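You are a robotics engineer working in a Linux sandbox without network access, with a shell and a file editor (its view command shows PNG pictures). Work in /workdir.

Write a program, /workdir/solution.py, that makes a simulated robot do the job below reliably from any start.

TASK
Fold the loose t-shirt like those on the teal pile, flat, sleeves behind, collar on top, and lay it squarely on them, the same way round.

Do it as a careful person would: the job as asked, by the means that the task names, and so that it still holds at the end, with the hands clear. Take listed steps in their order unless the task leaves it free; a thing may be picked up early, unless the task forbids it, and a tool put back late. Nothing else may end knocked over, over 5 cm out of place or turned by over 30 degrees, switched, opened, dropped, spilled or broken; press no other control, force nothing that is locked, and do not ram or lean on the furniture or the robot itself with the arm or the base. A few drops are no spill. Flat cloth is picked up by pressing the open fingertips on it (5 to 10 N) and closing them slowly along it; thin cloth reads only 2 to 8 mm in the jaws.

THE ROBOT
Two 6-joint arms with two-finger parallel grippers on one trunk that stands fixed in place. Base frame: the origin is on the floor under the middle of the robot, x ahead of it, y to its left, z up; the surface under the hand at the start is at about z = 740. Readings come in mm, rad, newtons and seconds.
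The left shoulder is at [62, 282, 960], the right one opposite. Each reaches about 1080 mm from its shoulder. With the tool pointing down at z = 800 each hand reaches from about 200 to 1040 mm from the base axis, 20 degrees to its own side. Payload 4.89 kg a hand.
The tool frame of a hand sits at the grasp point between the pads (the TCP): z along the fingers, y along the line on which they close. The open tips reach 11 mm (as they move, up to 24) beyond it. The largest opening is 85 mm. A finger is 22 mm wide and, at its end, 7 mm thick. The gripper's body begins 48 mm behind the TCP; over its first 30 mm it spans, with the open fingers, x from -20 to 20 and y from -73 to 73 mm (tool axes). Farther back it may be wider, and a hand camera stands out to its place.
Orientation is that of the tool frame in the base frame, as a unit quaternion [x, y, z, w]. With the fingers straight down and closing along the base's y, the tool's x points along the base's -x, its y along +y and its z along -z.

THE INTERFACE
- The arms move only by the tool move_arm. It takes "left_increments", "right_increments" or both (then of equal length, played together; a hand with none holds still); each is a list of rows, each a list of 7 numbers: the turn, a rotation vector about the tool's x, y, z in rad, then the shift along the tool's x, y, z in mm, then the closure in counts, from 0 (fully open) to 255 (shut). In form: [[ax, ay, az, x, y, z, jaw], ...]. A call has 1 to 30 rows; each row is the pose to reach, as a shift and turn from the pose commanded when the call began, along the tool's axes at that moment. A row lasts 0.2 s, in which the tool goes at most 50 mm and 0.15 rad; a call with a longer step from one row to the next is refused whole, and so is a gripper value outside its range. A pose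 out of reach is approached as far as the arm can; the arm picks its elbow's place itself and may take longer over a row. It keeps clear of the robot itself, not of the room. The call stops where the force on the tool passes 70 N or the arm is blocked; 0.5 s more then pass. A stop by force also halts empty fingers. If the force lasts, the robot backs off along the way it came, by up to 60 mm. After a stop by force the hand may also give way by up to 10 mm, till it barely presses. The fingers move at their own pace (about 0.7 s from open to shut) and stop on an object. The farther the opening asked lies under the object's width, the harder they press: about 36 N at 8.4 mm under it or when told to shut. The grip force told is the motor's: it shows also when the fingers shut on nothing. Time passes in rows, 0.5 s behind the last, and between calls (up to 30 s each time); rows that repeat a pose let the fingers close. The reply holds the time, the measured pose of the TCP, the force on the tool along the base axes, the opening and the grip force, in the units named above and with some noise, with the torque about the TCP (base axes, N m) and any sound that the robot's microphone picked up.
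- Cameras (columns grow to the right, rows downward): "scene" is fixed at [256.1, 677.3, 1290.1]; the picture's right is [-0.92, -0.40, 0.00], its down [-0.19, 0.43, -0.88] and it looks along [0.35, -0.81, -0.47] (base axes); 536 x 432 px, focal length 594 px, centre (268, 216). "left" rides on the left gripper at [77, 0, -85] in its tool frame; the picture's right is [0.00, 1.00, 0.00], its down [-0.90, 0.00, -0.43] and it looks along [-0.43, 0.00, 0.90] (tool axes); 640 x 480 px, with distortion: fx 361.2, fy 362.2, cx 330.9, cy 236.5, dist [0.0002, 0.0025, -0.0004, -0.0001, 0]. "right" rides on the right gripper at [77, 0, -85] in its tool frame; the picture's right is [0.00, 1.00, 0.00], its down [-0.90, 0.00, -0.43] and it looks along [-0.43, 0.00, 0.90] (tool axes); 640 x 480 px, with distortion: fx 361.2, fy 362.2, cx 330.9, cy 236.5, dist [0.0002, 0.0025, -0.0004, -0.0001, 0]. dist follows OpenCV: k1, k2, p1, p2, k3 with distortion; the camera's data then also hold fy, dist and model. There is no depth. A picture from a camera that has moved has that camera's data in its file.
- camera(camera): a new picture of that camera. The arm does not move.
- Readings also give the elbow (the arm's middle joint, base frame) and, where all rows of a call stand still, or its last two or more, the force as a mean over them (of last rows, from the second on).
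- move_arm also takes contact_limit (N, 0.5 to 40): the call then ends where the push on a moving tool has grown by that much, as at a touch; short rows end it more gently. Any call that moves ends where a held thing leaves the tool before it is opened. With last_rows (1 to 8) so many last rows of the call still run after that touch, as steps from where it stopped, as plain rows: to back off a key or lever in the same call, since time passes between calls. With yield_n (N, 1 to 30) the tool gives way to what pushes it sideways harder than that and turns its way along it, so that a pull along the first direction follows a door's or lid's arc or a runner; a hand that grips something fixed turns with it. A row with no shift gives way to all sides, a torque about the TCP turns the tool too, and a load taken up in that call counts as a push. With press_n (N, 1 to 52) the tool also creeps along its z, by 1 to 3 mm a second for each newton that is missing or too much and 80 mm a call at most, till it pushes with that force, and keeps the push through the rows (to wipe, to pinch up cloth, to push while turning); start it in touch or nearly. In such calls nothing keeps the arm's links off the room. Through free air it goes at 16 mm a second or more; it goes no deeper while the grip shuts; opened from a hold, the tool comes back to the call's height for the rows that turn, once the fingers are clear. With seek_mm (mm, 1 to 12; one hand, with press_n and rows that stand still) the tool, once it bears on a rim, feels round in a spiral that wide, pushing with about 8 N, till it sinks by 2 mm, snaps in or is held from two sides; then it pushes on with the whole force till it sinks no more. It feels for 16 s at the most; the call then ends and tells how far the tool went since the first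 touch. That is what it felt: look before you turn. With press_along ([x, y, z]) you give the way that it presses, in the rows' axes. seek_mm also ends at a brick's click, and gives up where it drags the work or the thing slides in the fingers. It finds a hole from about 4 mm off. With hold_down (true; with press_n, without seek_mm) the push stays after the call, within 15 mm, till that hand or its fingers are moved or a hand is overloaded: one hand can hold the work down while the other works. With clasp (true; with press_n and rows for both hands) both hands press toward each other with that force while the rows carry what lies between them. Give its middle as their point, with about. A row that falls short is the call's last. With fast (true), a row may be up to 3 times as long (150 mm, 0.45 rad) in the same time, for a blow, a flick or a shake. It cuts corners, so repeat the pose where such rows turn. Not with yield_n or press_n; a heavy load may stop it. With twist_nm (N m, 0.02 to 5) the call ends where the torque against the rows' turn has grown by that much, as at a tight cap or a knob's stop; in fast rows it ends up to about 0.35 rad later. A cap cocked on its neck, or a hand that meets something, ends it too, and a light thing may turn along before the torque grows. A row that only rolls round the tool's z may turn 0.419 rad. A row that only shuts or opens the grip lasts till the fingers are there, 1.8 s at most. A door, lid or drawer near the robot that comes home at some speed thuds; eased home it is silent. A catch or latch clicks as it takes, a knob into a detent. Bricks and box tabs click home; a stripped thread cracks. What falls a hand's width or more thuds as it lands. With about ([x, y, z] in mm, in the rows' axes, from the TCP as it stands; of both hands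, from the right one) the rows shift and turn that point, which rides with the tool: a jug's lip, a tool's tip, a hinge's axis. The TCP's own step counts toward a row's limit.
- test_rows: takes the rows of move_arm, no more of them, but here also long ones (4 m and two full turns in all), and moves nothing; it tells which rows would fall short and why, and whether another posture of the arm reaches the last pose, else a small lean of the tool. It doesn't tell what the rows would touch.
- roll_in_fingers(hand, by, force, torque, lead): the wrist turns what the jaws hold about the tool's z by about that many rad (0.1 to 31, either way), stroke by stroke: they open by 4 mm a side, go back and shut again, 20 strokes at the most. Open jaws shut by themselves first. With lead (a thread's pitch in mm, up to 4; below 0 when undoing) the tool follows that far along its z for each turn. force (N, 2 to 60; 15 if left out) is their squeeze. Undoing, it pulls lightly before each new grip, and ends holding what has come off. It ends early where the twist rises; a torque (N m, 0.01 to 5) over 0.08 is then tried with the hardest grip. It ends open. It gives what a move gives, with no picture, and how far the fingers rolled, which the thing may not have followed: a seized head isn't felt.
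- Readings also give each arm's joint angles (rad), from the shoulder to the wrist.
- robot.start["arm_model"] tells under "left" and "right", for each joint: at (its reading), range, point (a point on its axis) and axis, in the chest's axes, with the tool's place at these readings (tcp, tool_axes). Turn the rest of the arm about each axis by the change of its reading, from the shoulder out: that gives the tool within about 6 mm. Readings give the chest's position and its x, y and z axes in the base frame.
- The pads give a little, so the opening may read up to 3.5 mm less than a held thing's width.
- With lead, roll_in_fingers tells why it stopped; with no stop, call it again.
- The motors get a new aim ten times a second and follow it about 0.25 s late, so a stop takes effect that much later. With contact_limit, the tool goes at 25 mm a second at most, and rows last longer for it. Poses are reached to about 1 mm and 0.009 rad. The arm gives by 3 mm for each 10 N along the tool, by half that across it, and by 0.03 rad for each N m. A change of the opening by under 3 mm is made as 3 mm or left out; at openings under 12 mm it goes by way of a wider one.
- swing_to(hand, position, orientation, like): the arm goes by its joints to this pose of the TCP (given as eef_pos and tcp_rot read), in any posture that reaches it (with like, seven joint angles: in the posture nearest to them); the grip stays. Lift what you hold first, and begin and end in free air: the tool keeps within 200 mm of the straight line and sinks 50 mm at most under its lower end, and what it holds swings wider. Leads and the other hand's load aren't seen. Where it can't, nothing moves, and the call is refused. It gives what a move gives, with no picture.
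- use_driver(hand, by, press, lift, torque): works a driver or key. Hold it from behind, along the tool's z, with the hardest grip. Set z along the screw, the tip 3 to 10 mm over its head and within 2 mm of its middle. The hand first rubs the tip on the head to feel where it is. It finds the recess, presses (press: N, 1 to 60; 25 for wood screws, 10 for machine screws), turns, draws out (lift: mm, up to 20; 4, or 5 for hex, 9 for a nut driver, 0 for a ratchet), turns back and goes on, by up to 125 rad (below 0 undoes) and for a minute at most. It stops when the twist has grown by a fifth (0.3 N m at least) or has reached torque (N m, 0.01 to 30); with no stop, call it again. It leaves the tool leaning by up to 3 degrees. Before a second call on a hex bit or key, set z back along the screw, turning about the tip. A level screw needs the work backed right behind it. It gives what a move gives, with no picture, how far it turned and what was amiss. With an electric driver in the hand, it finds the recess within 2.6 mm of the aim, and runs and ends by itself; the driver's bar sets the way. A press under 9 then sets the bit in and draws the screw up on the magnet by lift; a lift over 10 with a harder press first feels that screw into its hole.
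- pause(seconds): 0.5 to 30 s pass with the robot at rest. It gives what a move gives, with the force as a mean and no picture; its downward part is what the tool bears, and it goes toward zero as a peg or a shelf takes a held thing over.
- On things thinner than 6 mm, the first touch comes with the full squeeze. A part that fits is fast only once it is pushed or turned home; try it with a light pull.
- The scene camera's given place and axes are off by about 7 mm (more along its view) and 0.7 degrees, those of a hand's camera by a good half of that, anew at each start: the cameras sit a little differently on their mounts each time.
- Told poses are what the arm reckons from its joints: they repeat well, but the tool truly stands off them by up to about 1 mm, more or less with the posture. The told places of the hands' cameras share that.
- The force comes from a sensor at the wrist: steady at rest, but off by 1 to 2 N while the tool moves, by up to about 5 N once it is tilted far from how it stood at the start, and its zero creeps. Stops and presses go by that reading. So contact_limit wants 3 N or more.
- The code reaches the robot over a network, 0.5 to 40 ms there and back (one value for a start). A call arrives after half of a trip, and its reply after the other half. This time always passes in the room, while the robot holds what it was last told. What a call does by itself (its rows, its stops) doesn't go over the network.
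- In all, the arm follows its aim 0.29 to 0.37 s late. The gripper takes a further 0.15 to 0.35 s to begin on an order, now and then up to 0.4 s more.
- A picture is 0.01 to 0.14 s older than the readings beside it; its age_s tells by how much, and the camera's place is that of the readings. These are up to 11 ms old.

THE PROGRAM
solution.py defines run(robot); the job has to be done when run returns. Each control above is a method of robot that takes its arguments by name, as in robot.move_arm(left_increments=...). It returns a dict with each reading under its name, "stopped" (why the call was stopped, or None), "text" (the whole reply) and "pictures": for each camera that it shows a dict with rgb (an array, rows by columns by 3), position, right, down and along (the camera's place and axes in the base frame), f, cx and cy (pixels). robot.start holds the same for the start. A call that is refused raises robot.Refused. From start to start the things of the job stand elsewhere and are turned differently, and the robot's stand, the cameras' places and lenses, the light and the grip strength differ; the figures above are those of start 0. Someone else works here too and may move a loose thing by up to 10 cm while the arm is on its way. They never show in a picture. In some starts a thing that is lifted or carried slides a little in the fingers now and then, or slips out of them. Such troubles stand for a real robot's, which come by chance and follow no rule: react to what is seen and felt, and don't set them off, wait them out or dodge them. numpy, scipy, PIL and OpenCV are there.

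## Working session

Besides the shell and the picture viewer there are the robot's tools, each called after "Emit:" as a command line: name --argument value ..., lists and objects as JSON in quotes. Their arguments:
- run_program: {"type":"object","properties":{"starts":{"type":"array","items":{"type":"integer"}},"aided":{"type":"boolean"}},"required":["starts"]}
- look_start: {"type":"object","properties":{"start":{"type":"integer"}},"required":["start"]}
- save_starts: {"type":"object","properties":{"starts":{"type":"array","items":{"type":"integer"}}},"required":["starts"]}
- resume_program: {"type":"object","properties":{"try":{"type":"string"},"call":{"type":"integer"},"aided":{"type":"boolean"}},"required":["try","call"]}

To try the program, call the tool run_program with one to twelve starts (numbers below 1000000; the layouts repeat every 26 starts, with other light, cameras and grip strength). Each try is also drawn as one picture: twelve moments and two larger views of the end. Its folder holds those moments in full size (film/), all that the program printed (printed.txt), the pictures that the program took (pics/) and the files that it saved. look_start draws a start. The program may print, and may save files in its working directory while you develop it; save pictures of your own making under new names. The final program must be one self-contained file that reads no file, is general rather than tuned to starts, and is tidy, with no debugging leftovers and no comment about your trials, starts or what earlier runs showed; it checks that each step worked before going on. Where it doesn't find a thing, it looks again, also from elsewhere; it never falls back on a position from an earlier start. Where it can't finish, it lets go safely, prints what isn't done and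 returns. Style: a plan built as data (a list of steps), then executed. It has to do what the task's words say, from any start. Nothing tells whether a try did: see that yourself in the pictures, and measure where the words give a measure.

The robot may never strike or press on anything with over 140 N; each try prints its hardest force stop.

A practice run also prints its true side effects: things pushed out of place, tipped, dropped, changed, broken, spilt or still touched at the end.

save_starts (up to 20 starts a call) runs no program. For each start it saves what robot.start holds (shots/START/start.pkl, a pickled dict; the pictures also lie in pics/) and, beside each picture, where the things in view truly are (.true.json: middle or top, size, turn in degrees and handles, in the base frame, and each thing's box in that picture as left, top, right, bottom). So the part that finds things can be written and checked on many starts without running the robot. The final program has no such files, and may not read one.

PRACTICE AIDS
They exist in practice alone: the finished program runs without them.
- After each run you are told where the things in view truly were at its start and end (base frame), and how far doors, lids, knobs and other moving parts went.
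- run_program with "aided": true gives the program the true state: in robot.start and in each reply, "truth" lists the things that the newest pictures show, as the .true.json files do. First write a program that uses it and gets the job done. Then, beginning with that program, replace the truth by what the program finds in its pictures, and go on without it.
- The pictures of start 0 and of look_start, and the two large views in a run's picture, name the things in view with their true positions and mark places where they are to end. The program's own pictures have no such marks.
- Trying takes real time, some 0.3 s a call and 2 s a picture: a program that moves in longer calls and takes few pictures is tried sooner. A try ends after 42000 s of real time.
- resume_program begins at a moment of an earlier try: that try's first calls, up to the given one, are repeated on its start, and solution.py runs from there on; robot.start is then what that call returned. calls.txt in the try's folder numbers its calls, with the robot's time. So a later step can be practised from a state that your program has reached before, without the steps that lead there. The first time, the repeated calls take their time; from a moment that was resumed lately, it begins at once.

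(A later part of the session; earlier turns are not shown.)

```bash
cd /workdir; cat dev/parts/c_move.py; cat dev/parts/z_dev.py dev/parts/z_var.py
```

```text
# ---------------------------------------------------------------- moving

Pose = namedtuple("Pose", "place turn opening")
DOWN = Rotation.from_quat([0, 1, 0, 0])
OPEN, ROW_SHIFT, ROW_TURN = 85.0, 48.0, 0.147
WRIST_MIDDLE = {"left": -60, "right": 60}      # heading round which a wrist has room to turn


def downward(yaw, lean=(0, 0, 0)):
    """Fingers down and closing across the heading, then leant by a rotation vector."""
    return (Rotation.from_rotvec(np.radians(lean))
            * Rotation.from_rotvec(np.radians(yaw) * UP) * DOWN)


def heading(hand, turn):
    middle = WRIST_MIDDLE[hand]
    return middle + wrap(bearing(turn.apply([0, 1, 0])) - 90 - middle)


def tips_at(place, turn, opening):
    """The pose that puts the middle between the fingertips at this place."""
    beyond = 24 - 13 * (opening / OPEN) ** 2
    return Pose(place - turn.apply([0, 0, beyond]), turn, opening)


def raised(pose, by):
    return pose._replace(place=pose.place + by * UP)


def between(start, end, share):
    turn = start.turn * Rotation.from_rotvec(share * (start.turn.inv() * end.turn).as_rotvec())
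    return Pose(start.place + share * (end.place - start.place), turn,
                start.opening + share * (end.opening - start.opening))


class Arms:
    """Both arms, moved through poses given in the base frame."""

    def __init__(self, robot):
        self.robot, self.reading, self.aim = robot, robot.start, {}
        for hand in SIDE:
            self.aim[hand] = Pose(self.place(hand), Rotation.from_quat(
                self.reading[hand + "_tcp_rot"]), min(self.opening(hand), OPEN))

    def place(self, hand):
        return np.array(self.reading[hand + "_eef_pos"], float)

    def opening(self, hand):
        return self.reading[hand + "_gripper_width"]

    def push(self, hand):
        return self.reading[hand + "_contact_force"][2]

    def _rows(self, paths):
        arguments = {}
        for hand, path in paths.items():
            back, last, rows = self.aim[hand].turn.inv(), np.zeros(3), []
            for pose in path:
                turn = (back * pose.turn).as_rotvec()
                other_way = turn * (1 - 2 * np.pi / max(np.linalg.norm(turn), 1e-6))
                last = min(turn, other_way, key=lambda t: np.linalg.norm(t - last))
                shift = back.apply(pose.place - self.aim[hand].place)
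                rows.append(np.r_[last, shift, 255 * (1 - pose.opening / OPEN)].tolist())
            arguments[hand + "_increments"] = rows
        return arguments

    def can_follow(self, paths):
        try:
            return "short" not in self.robot.test_rows(**self._rows(paths))["text"]
        except self.robot.Refused:
            return False

    def follow(self, paths, press=None):
        """Run the rows; tell whether the hands got to their ends."""
        options = {"press_n": press} if press else {}
        for first in range(0, len(next(iter(paths.values()))), 30):
            part = {hand: path[first:first + 30] for hand, path in paths.items()}
            self.reading = self.robot.move_arm(**self._rows(part), **options)
            arrived = not self.reading["stopped"]
            for hand, path in part.items():
                place, turn = self.place(hand), Rotation.from_quat(self.reading[hand + "_tcp_rot"])
                miss = (place - path[-1].place)[:2 if press else 3]
                if np.linalg.norm(miss) < 7 and (turn.inv() * path[-1].turn).magnitude() < 0.04:
                    turn = path[-1].turn
                else:
                    arrived = False
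                give = 0.3 * max(self.push(hand), 0) if press else 0
                self.aim[hand] = Pose(place - give * UP, turn, path[-1].opening)
            if not arrived:
                return False
        return True

    def glide(self, goals, step=ROW_SHIFT):
        """Straight through each hand's list of poses, the hands in step."""
        paths = {hand: [self.aim[hand]] for hand in goals}
        for poses in zip(*goals.values()):
            legs = [(paths[hand][-1], pose) for hand, pose in zip(goals, poses)]
            count = int(np.ceil(max(max(np.linalg.norm(b.place - a.place) / step,
                                        (a.turn.inv() * b.turn).magnitude() / ROW_TURN, 0.5)
                                    for a, b in legs)))
            for hand, (a, b) in zip(goals, legs):
                paths[hand] += [between(a, b, i / count) for i in range(1, count + 1)]
        return self.follow({hand: path[1:] for hand, path in paths.items()})

    def way_to(self, hand, goal):
        """Poses that lead to the goal, turning the way that the wrist has room for."""
        start = self.aim[hand]
        yaw = (heading(hand, start.turn) + heading(hand, goal.turn)) / 2
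        middle = (start.place + goal.place) / 2
        return [Pose(middle, downward(yaw), goal.opening), goal]

    def travel(self, goals):
        return self.glide({hand: self.way_to(hand, goal) for hand, goal in goals.items()})

    def let_go(self, hands, rise=90):
        self.glide({hand: [self.aim[hand]._replace(opening=45)] for hand in hands})
        self.glide({hand: [raised(self.aim[hand], 25), raised(self.aim[hand], rise)._replace(
            opening=OPEN)] for hand in hands}, step=25)



# ================================================================ development overlay
import os, re, time
START = int(re.search(r'start(\d+)', os.getcwd()).group(1))
LOG = open('log.txt', 'a')
np.set_printoptions(precision=1, suppress=True, linewidth=200)
def log(*a): print(*a, file=LOG, flush=True)
def state(arms, hands=SIDE):
    r = arms.reading
    return 't=%.1f ' % r['time_s'] + ' '.join(f"{h[0].upper()}{np.round(r[h+'_eef_pos'])} Fz{r[h+'_contact_force'][2]} w{r[h+'_gripper_width']} g{r[h+'_finger_force']}" for h in hands) + ' ' + str(r['stopped'] or '')
_init = View.__init__
def init(s, hand, picture, mounts): _init(s, hand, picture, mounts); s.rgb = picture['rgb']
View.__init__ = init
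_follow = Arms.follow
def follow(s, paths, press=None):
    ok = _follow(s, paths, press)
    if not ok or press or any(p[-1].opening == 0 for p in paths.values()): log('  ', 'press' if press else 'move', len(next(iter(paths.values()))), '' if ok else 'NOT ARRIVED ' + s.reading['text'][-200:].replace('\n', ' '), state(s, paths))
    return ok
Arms.follow = follow
def can_follow(s, paths):
    try: t = s.robot.test_rows(**s._rows(paths))['text']
    except s.robot.Refused as e: t = 'short: refused ' + str(e)
    if 'short' in t: log('   no:', t[:140].replace('\n', ' '))
    return 'short' not in t
Arms.can_follow = can_follow
_mis = mismatch
def mismatch(*a):
    m = _mis(*a); log('   mismatch %.2f' % m); return m
def save(name, view, frame, u, v, height):
    _, xy = grid(frame, u, v, 1.0); im = view.sample(view.rgb, xy, height)[::-1, ::-1, ::-1]
    im = np.clip(im * (150 / max(np.percentile(im[..., 1], 30), 60)) ** .7, 0, 255).astype(np.uint8); cv2.imwrite(name + '.png', im)
def true(job, frame):
    for t in job.robot.camera(camera='scene').get('truth') or []:
        f = lambda p: np.r_[frame.local(p[:2]), p[2] - 740].round().astype(int).tolist()
        if 'own_corners' in t: log('   TRUE own', [f(p) for p in t['own_corners']], 'neck', f(t['neck']), 'top', t['top_z'] - 740, 'box', [f(p)[:2] for p in t['corners']], 'open', t.get('lies_open'))
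        elif t['centre'][2] > 760 and job.pile and frame is job.pile.frame: log('   TRUE pile', f(t['centre']), round(wrap(t['yaw'] + 90 - frame.yaw), 1))
LOOKS = [0]
_look = Job.look_at_shirt
def look(s, u, height):
    views = _look(s, u, height); LOOKS[0] += 1; flat = height < 10
    save('look%d' % LOOKS[0], views[0], s.frame, (u - (280 if flat else 190), u + (280 if flat else 190)), (-160, 160), height + 5); true(s, s.frame)
    try:
        log('   sides', *[s.patch.span(s.frame, 1, u + k) for k in ((-220, -110, 0, 100, 200) if flat else (-80, 0, 80))], 'ends', *[s.patch.span(s.frame, 0, v) for v in (80, 52, 0, -52, -80)])
    except NotSeen: log('   not seen')
    return views
Job.look_at_shirt = look
def traced(name, step):
    def go(job, *a):
        t0 = time.time(); log(name, state(job.arms, ())); step(job, *a)
        if name == 'find the shirt': log('  ', job.frame.origin, round(job.frame.yaw, 1), job.half.ravel()); true(job, job.frame)
        if name == 'find the pile': log('  ', job.pile.frame.origin, round(job.pile.frame.yaw, 1), np.array(job.pile[1:4]), 'wall', job.pile.wall); true(job, job.pile.frame)
        if name == 'check the pile': save('end', job.views(['right'])[0], job.pile.frame, (-170, 170), (-160, 160), 55); true(job, job.pile.frame)
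        log('   real %.0f' % (time.time() - t0))
    return go
PLAN = [(n, traced(n, s), a) for n, s, a in PLAN]
V = START % 12
CUFF_JAWS, HEM_JAWS, SIDE_SWEEP = [((24, 7), (28, 7), 30), ((24, 6), (27, 7), 20)][V // 6]
SHOULDER_IN, SHOULDER_JAWS, SHOULDER_DIP, SHOULDER_PRESS = [(24, (32, 8), 7, 8), (22, (32, 13), 0, 8), (24, (32, 9), 0, 9)][V % 3]
HALF_SWEEP = [0, 30][(V // 3) % 2]
LOW = V % 2 == 1
CREASE_JAWS = [(36, -3), (30, -4), (40, 3)][(V // 2) % 3]
TAKEN = sum(CREASE_JAWS) - 2
log('variant', CUFF_JAWS, HEM_JAWS, SIDE_SWEEP, '|', SHOULDER_IN, SHOULDER_JAWS, SHOULDER_DIP, SHOULDER_PRESS, HALF_SWEEP, '|', 'low' if LOW else 'hang', CREASE_JAWS)
_carry = Job.carry
def carry(s, paths):
    if len(paths['left']) == len(LAY) - 1 and s.patch is not None and s.patch.area < 75000:
        _carry(s, {h: p[:6] for h, p in paths.items()}); s.robot.camera(camera='scene'); s.robot.camera(camera='right'); paths = {h: p[6:] for h, p in paths.items()}
    _carry(s, paths)
    if s.patch is not None and s.patch.area < 75000:
        s.robot.camera(camera='right'); a, b = (s.arms.aim[h].place + s.arms.aim[h].turn.apply([0, 0, 24]) for h in SIDE)
        log('   tips', np.round((a + b) / 2 - [0, 0, TABLE])); true(s, Frame((a + b) / 2, bearing(a - b) - 90))
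Job.carry = carry
_paths = Job.carry_paths
def carry_paths(s, holders, rows, tilt):
    if len(rows) == len(LAY) - 1 or LOW and len(rows) == 19: log('   # tilt', tilt, 'yaw/lean/reach', np.round(rows[0][3:]))
    return _paths(s, holders, rows, tilt)
Job.carry_paths = carry_paths
```

```bash
cd /workdir; cat dev/parts/d_job.py
```

```text
# ---------------------------------------------------------------- the job

# A pinch across an edge: the edge's point and outward direction, the jaws' opening, how far
# inside the edge the outer finger lands, and the hand's heading; all in the cloth's frame.
Pinch = namedtuple("Pinch", "edge outward opening inset yaw tilt dip", defaults=(0, 0))
Pile = namedtuple("Pile", "frame length width height polygon wall")

CUFF_JAWS, HEM_JAWS, SHOULDER_JAWS, CREASE_JAWS = (24, 7), (28, 7), (32, 8), (36, -3)
SHOULDER_IN, SHOULDER_DIP, SHOULDER_PRESS, CREASE_PRESS = 24, 0, 6, 7
CUFF_SLACK, HEM_SLACK = 28, 14       # cloth that the bend and the pinch take up
HALF_LEAN, HALF_SWEEP, SIDE_LEAN, SIDE_SWEEP = 30, 0, 30, 30
SPREAD = 72                          # of each hand from the crease's middle
TAKEN, SPRING = 31, 20               # from the shut fingers to the crease, before and after
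LAY = np.array([(240, 250), (232, 235), (220, 220), (198, 207), (175, 194), (152, 180), (130, 164),
                (107, 145), (85, 125), (63, 102), (42, 78), (26, 58), (12, 40), (4, 28), (0, 20)])
TILTS, WAYS, LOW = (10, 18), (-93, 93), False
REACHES = ((10, 15), (25, 22), (25, 32), (45, 32), (60, 40))
HOLDS = 1.2                          # jaws that read less than this are empty
TRIES = 4


def eased(start, end, count):
    """Steps from start to end that begin and finish slowly."""
    return [start + (end - start) * (1 - np.cos(np.pi * i / count)) / 2
            for i in range(1, count + 1)]


def held_point(pinch):
    """Where the shut fingers stand: the inner one stays, the outer one gathers the cloth."""
    return np.array(pinch.edge) - unit(pinch.outward) * (pinch.inset + pinch.opening - 2)


class Job:
    def __init__(self, robot):
        self.robot, self.arms = robot, Arms(robot)
        self.mounts = {hand: np.zeros(6) for hand in SIDE}
        self.frame = self.half = self.pile = self.patch = None

    # ---- looking

    def views(self, hands=SIDE):
        return [View(hand, self.robot.camera(camera=hand)["pictures"][hand], self.mounts)
                for hand in hands]

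    def look_from(self, poses, hands=None):
        self.arms.travel(poses)
        return self.views(hands or poses)

    def on_pile(self, xy):
        return (abs(self.pile.frame.local(xy)) < np.array(
            [self.pile.length, self.pile.width]) / 2 + 25).all(-1)

    def look_at_shirt(self, u, height):
        """Both hands look down on the shirt from its sides."""
        for lift, spread in ((330, 140), (400, 170)):
            views = self.look_from({hand: Pose(self.frame(u, side * spread, lift), downward(
                self.frame.yaw - 90 * side), OPEN) for hand, side in SIDE.items()})
            try:
                self.patch = Patch(views, self.frame, (u, 0), height, leave_out=self.on_pile)
                return views
            except NotSeen:
                continue
        raise NotSeen

    def find_shirt(self):
        """Find the flat shirt, and with it how the hand cameras sit on their mounts."""
        views = [View(hand, self.robot.start["pictures"][hand], self.mounts) for hand in SIDE]
        for x, y, z in ((520, 0, 1150), (640, 100, 1180), (440, -100, 1180)):
            views += self.look_from({hand: Pose(np.array([x, y + 240.0 * side, z]), downward(
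                -90 * side), OPEN) for hand, side in SIDE.items()})
            frame, score = locate_shirt(views)
            if score < 0.85:
                continue
            views += self.look_from({hand: Pose(frame(230, 160 * side, 230), downward(
                frame.yaw - 30 * side), OPEN) for hand, side in SIDE.items()})
            self.frame, self.half, error = fit_shirt(views, frame, self.mounts)
            if error < 2.5:
                return
            views = []
        raise Unfinished("no flat t-shirt was found")

    def find_pile(self):
        """Find the pile's middle, size and height, and where its collars point."""
        shirt = np.float32(self.frame.base(outline(self.half)))
        centre = None if self.pile is None else self.pile.frame.origin

        def on_shirt(xy):
            gaps = polygon_distance(xy[::8, ::8].reshape(-1, 2), shirt)
            near = np.uint8(gaps < 15).reshape(xy[::8, ::8].shape[:2])
            return cv2.resize(near, xy.shape[1::-1], interpolation=cv2.INTER_NEAREST) > 0

        def from_above(xy, back=0):
            pose = Pose(np.append(xy + [30 - back, 0], TABLE + 360),
                        downward(0, (0, 22 - back / 7, 0)), OPEN)
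            return self.look_from({"right": pose})

        for search in ((480, -430), (620, -430), (380, -330)):
            try:
                spot = np.array(search, float) if centre is None else centre
                first = from_above(spot)
                patch = Patch(first, Frame(spot, 0), (0, 0), 30, leave_out=on_shirt)
                frame = patch.squared(0)[0]
                second = from_above(frame.origin, -90 if frame.origin[0] < spot[0] else 90)
                height = top_height(first + second, frame) + 7
                patch = Patch(first + second, frame, (0, 0), height - 17, 200, on_shirt)
                # The chest print lies on the half away from the collar.
                print_at = frame.base(patch.bright.mean(0))
                frame, length, width = patch.squared(bearing(frame.origin - print_at))
            except NotSeen:
                length = width = 0
            if 150 < width < length < 330:
                self.pile = Pile(frame, length, width, height, patch.polygon,
                                 wall_beside(first + second, frame.origin))
                return
            centre = None
        raise Unfinished("the teal pile was not found")

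    # ---- pinching and folding

    def pinch_poses(self, frame, pinch, thickness):
        yaw, held = frame.yaw + pinch.yaw, held_point(pinch)
        turn = downward(yaw, np.append(-pinch.tilt * unit(yaw + 90) + pinch.dip * unit(
            frame.yaw + pinch.outward + 90), 0))
        start = held + unit(pinch.outward) * (pinch.opening / 2 - 2)
        return tips_at(frame(*start, thickness + 2), turn, pinch.opening), frame(*held)

    def pinch(self, frame, pinches, thickness, polygon, press=6):
        """Press the open tips on the cloth and shut them; False if the cloth has moved away."""
        arms = self.arms
        poses = {hand: self.pinch_poses(frame, p, thickness) for hand, p in pinches.items()}
        if not arms.travel({hand: raised(pose, 60) for hand, (pose, _) in poses.items()}):
            raise Unfinished("the hands can't get to the cloth")
        views = self.views(pinches)
        if any(mismatch(views, polygon, held, thickness) > 0.15 for _, held in poses.values()):
            return False
        arms.glide({hand: [pose] for hand, (pose, _) in poses.items()}, step=32)
        for _ in range(3):
            arms.follow({hand: [arms.aim[hand]] * 3 for hand in poses}, press)
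            if all(arms.push(hand) > press / 2 for hand in poses):
                break
        shut = {hand: Pose(np.append(tips_at(held, pose.turn, 0).place[:2],
                                     arms.aim[hand].place[2]), pose.turn, 0)
                for hand, (pose, held) in poses.items()}
        arms.follow({hand: [between(arms.aim[hand], shut[hand], min(i / 5, 1))
                            for i in range(1, 7)] for hand in poses}, press)
        return True

    def holding(self, hands):
        return all(self.arms.opening(hand) > HOLDS for hand in hands)

    def fold_paths(self, frame, pinch, goal, twist, toward, lean, end_height, sweep, pull, rows):
        """The arc that turns a pinched flap over, and the way out of the cloth."""
        ahead = frame.direction(toward)
        axis = np.cross(UP, ahead) * lean
        start = frame(*held_point(pinch)) - pull * ahead
        end = frame(*goal) - pull * ahead
        arc = [tips_at(start + (pull * (1 - i / 3)) * ahead + 4 * i * UP,
                       downward(frame.yaw + pinch.yaw), 0) for i in (1, 2, 3) if pull]
        low = 12 if pull else 2
        for k in np.arange(1, rows + 1) / rows:
            place = start + (end - start) * (1 - np.cos(np.pi * k)) / 2
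            rise = 0.36 * np.linalg.norm(end - start) * np.sin(np.pi * k)
            arc.append(tips_at(place + (rise + low + (end_height - low) * k) * UP,
                               downward(frame.yaw + pinch.yaw + twist * k, axis * k), 0))
        last = arc[-1]._replace(opening=34)
        if sweep:
            out = sweep * ahead + (8 + 17 * np.sin(np.radians(lean))) * UP
        else:
            out = last.turn.apply([0, 0, -40]) + 10 * UP
        clear = last._replace(place=last.place + out)
        return arc, [clear, raised(clear, 70)._replace(opening=OPEN)]

    def fold(self, frame, choices, thickness, polygon):
        """Fold by the first choice in reach; False if it has to be planned anew."""
        arms = self.arms
        for pinches, paths in choices:
            trial = {}
            for hand, (arc, out) in paths.items():
                pose = self.pinch_poses(frame, pinches[hand], thickness)[0]
                trial[hand] = [p._replace(opening=30) for p in
                               arms.way_to(hand, raised(pose, 60)) + [pose] + arc[::-3][::-1] + out]
            if arms.can_follow(trial):
                break
        else:
            raise OutOfReach("a fold is out of reach")
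        if not self.pinch(frame, pinches, thickness, polygon, SHOULDER_PRESS if thickness > 5 else 6):
            return False
        taken = {hand: arms.aim[hand] for hand in paths}
        arms.glide({hand: arc[:3] for hand, (arc, _) in paths.items()})
        if not self.holding(paths):
            arms.glide({hand: [raised(pose, 8)] for hand, pose in taken.items()}, step=20)
            arms.let_go(paths)
            return False
        self.carry({hand: arc[3:] for hand, (arc, _) in paths.items()})
        arms.glide({hand: [arms.aim[hand]._replace(opening=out[0].opening)]
                    for hand, (_, out) in paths.items()})
        arms.glide({hand: out for hand, (_, out) in paths.items()}, step=25)
        return True

    def carry(self, paths):
        """Go through the poses; after a stop, go on from the nearest of them."""
        for _ in range(3):
            if self.arms.glide(paths):
                return
            done = min(np.argmin([np.linalg.norm(p.place - self.arms.place(hand)) for p in path])
                       for hand, path in paths.items())
            paths = {hand: path[min(done + 1, len(path) - 1):] for hand, path in paths.items()}

    def side_choices(self, side, extra):
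        """Ways to fold one side in, the best first."""
        half, line = self.half, self.pile.width / 2 + 2
        cuff = (half[CUFF_LOW] + half[CUFF_TIP]) / 2
        outward = bearing(half[CUFF_TIP] - half[CUFF_LOW]) + 90
        at_cuff = Pinch(cuff * [1, side], side * outward, CUFF_JAWS[0] + 2 * extra,
                        CUFF_JAWS[1] + extra, side * (outward - 90))
        at_hem = Pinch((22, side * half[HEM, 1]), side * 90, HEM_JAWS[0] + 2 * extra,
                       HEM_JAWS[1] + extra, 180)
        own, other = ("left", "right")[::side]
        for lean in SIDE_LEAN * np.array([1, 0.7, 0.4, 0]):
            for hands in ((own, other), (other, own)):
                paths = {}
                for hand, pinch, slack in zip(hands, (at_cuff, at_hem), (CUFF_SLACK, HEM_SLACK)):
                    u, v = held_point(pinch)
                    paths[hand] = self.fold_paths(
                        self.frame, pinch, (u, side * (2 * line + slack) - v),
                        1.6 * (side * 90 - pinch.outward), (0, -side), lean,
                        20 if side > 0 else 24, SIDE_SWEEP, 0, 12)
                yield dict(zip(hands, (at_cuff, at_hem))), paths

    def fold_side(self, side):
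        """Fold a side with its sleeve onto the back, to the pile's width."""
        polygon = outline(self.half)
        for attempt in range(TRIES):
            seen = self.frame.base(polygon) if self.patch is None else self.patch.polygon
            folded = self.fold(self.frame, self.side_choices(side, 2 * attempt), 3, seen)
            views = self.look_at_shirt(245, 5)
            self.frame = refit(views, polygon, self.frame)
            if folded:
                return
        raise Unfinished("a side is not folded in")

    def half_choices(self, extra):
        """Ways to fold the collar end onto the hem, the best first."""
        frame, length, _ = self.patch.squared(self.frame.yaw)
        hem = self.patch.span(frame, 0, 0)[0]
        collar = frame.local(self.patch.polygon)[:, 0].max()
        sides = self.patch.span(frame, 1, collar - 55)
        pinches = {}
        for hand, side in SIDE.items():
            v = sides[(side + 1) // 2] - side * SHOULDER_IN
            pinches[hand] = Pinch((self.patch.span(frame, 0, v)[1], v), 0,
                                  SHOULDER_JAWS[0] + extra, SHOULDER_JAWS[1] + 2 * extra, -90 * side, 0, SHOULDER_DIP)
        self.frame = frame
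        for share, pull in ((1, 0), (1, 45), (1, 90), (0.6, 90), (0.6, 45), (0, 0)):
            paths = {}
            for hand, pinch in pinches.items():
                u, v = held_point(pinch)
                paths[hand] = self.fold_paths(frame, pinch, (hem + collar - u - 4, v), 0, (-1, 0),
                                              share * HALF_LEAN, 28, HALF_SWEEP, pull, 18)
            yield pinches, paths

    def draw_nearer(self, by=60):
        """Pull the strip toward the robot by the middle of its hem."""
        hand = "left" if self.frame.origin[1] > 0 else "right"
        pinch = Pinch((self.patch.span(self.frame, 0, 0)[0], 0), 180, *HEM_JAWS, -90 * SIDE[hand])
        if self.pinch(self.frame, {hand: pinch}, 3, self.patch.polygon):
            taken = self.arms.aim[hand]
            moved = taken._replace(place=taken.place + self.frame.direction((-by, 0)))
            self.arms.glide({hand: [raised(taken, 10), raised(moved, 10)]}, step=20)
            self.arms.let_go([hand])

    def fold_half(self):
        """Fold the collar end onto the hem, which turns the chest up."""
        for attempt in range(TRIES):
            choices = list(self.half_choices(2 * attempt))
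            try:
                if self.fold(self.frame, choices, 8, self.patch.polygon):
                    return
            except OutOfReach:
                self.draw_nearer()
            self.look_at_shirt(0, 5)
        raise Unfinished("the shirt is not folded in half")

    # ---- carrying the packet

    def carry_paths(self, holders, rows, tilt):
        """Both hands' poses for rows of the held line's middle, heading, lean and reach."""
        paths = {hand: [] for hand in holders}
        for x, y, height, yaw, lean, reach in rows:
            at = Frame((x, y), yaw)
            for hand, side in holders.items():
                outward = tilt + (reach if hand == "left" else 0)
                turn = (Rotation.from_rotvec(np.radians(lean) * at.direction((0, 1)))
                        * downward(yaw - 90 * side, at.direction((-side * outward, 0))))
                paths[hand].append(tips_at(at(0, side * SPREAD, height), turn, 0))
        return paths

    def carry_rows(self, start, goal, level, lean=0, reach=0, near=0):
        """Lift the packet till it hangs, swing it round, and lay it down collar end first."""
        hang = level + LAY[0, 1]
        lifted = np.r_[start.base((-60, 0)), hang, start.yaw, 0, 0]
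        lay = np.array([np.r_[goal.base((-back, 0)), level + height, goal.yaw,
                              np.interp(back, (0, 200), (near, lean)),
                              np.interp(back, (0, 200), (reach / 3, reach))]
                        for back, height in LAY])
        taken = np.r_[start.origin, 25, start.yaw, 0, 0]
        count = int(max(np.linalg.norm((lay[0] - lifted)[:2]) / 24, abs(goal.yaw - start.yaw) / 5))
        over = eased(lifted, lay[0], count)
        return eased(taken, lifted, 11), over + over[-1:] * 2, list(lay[1:])

    def move_packet(self, holders, choices):
        """Scoop up the crease at both ends and carry the packet by the first choice in reach."""
        arms = self.arms
        for attempt in range(TRIES):
            packet, length, _ = self.patch.squared(self.frame.yaw)
            edge = np.mean([self.patch.span(packet, 0, side * SPREAD)[1] for side in (1, -1)])
            for tilt, parts in choices(packet, edge, length):
                pinches = {hand: Pinch((edge, side * SPREAD), 0, CREASE_JAWS[0] + 4 * attempt,
                                       CREASE_JAWS[1], -90 * side, tilt)
                           for hand, side in holders.items()}
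                rows = sum(parts, [])
                beyond = rows[-1] + np.r_[25 * unit(rows[-1][3]), 40, 0, 0, 0]
                paths = self.carry_paths(holders, rows[::-3][::-1] + [beyond], tilt)
                if arms.can_follow({hand: arms.way_to(hand, self.pinch_poses(
                        packet, pinches[hand], 12)[0]) + paths[hand] for hand in holders}):
                    break
            else:
                raise OutOfReach("the packet can't be carried")
            if self.pinch(packet, pinches, 12, self.patch.polygon, CREASE_PRESS):
                taken = {hand: arms.aim[hand] for hand in holders}
                arms.glide({hand: [raised(pose, 25)] for hand, pose in taken.items()}, step=13)
                if self.holding(holders):
                    break
                arms.glide({hand: [raised(pose, 8)] for hand, pose in taken.items()}, step=20)
                arms.let_go(holders)
            self.look_at_packet(packet)
        else:
            raise Unfinished("the folded shirt can't be picked up")
        for rows in parts:
            self.carry(self.carry_paths(holders, rows, tilt))
        ahead = np.append(unit(parts[-1][-1][3]), 0)
        ends = {hand: arms.aim[hand] for hand in holders}
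        arms.glide({hand: [Pose(end.place + 14 * ahead, end.turn, 36)]
                    for hand, end in ends.items()}, step=8)
        arms.glide({hand: [Pose(end.place + 20 * (ahead + UP), end.turn, 36),
                           Pose(end.place + 30 * ahead + 90 * UP, end.turn, OPEN)]
                    for hand, end in ends.items()}, step=25)

    def look_at_packet(self, frame):
        """Both hands look down on the folded shirt, from the left and the right."""
        self.frame = Frame(frame.origin, 0)
        self.look_at_shirt(0, 14)
        self.frame = self.patch.squared(frame.yaw)[0]

    def turn_packet(self):
        """Lay the packet down a quarter turn round, so that the hands can change ends."""
        self.look_at_packet(Frame(self.frame.base((self.patch.span(self.frame, 0, 0)[0] + 120, 0)),
                                  self.frame.yaw))
        goals = []

        def choices(packet, edge, length):
            start = Frame(packet.base((edge - TAKEN, 0)), packet.yaw)
            middle = (max(packet.origin[0] + 60, 540), max(packet.origin[1] / 2,
                                                           self.pile.frame.origin[1] + 340))
            for tilt in TILTS:
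                for yaw in WAYS[::-1 if LOW and packet.origin[1] < 50 else 1]:
                    if LOW:
                        run = np.linspace(0, 1, 19); yaws = np.interp(run, (0.12, 0.85), (packet.yaw, yaw))
                        track = start.origin - 110 * unit(packet.yaw) + (np.cumsum(unit(yaws), 1) * 11 + 110 * unit(yaws)).T
                        rows = [np.r_[p, 24, a, 0, 0] for p, a in zip(track, yaws)]
                        rows[-1][2] = 18
                        goals.append(Frame(track[-1] - 90 * unit(yaw), yaw))
                        yield tilt, [rows]
                        continue
                    goals.append(Frame(middle, yaw))
                    end = Frame(goals[-1].base((length / 2 - SPRING, 0)), yaw)
                    yield tilt, self.carry_rows(start, end, 0)

        self.move_packet({"left": 1, "right": -1}, choices)
        self.look_at_packet(goals[-1])

    def stack(self):
        """Carry the packet the rest of the way round and onto the pile."""
        pile = self.pile.frame

        def choices(packet, edge, length):
            start = Frame(packet.base((edge - TAKEN, 0)), packet.yaw)
            end = Frame(pile.base((SPRING - length / 2, 0)),
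                        packet.yaw + wrap(pile.yaw + 180 - packet.yaw))
            for near in (0, -15, -30)[int(end.origin[0] < 345):]:
                for lean, reach in REACHES:
                    for tilt in TILTS:
                        yield tilt, self.carry_rows(start, end, self.pile.height, lean,
                                                    max(reach - tilt, 0), near)

        self.move_packet({"left": -1, "right": 1}, choices)

    def inspect(self):
        pile = self.pile.frame
        self.arms.travel({"left": Pose(np.array([480.0, 200, 1000]), downward(-90), OPEN),
                          "right": raised(self.arms.aim["right"], 80)})
        self.look_from({"right": Pose(pile(30, 0, 330), downward(
            pile.yaw, 22 * pile.direction((0, 1))), OPEN)})


PLAN = [
    ("find the shirt", Job.find_shirt, ()),
    ("find the pile", Job.find_pile, ()),
    ("fold the left side in", Job.fold_side, (1,)),
    ("fold the right side in", Job.fold_side, (-1,)),
    ("fold the collar end onto the hem", Job.fold_half, ()),
    ("turn the folded shirt", Job.turn_packet, ()),
    ("lay the shirt on the pile", Job.stack, ()),
    ("check the pile", Job.inspect, ()),
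]


def run(robot):
    job = Job(robot)
    for number, (_, step, arguments) in enumerate(PLAN):
        try:
            step(job, *arguments)
        except (Unfinished, robot.Refused) as trouble:
            job.arms.let_go(SIDE)
            print(f"Stopped: {trouble}. Not done: " + "; ".join(s[0] for s in PLAN[number:]))
            return
```

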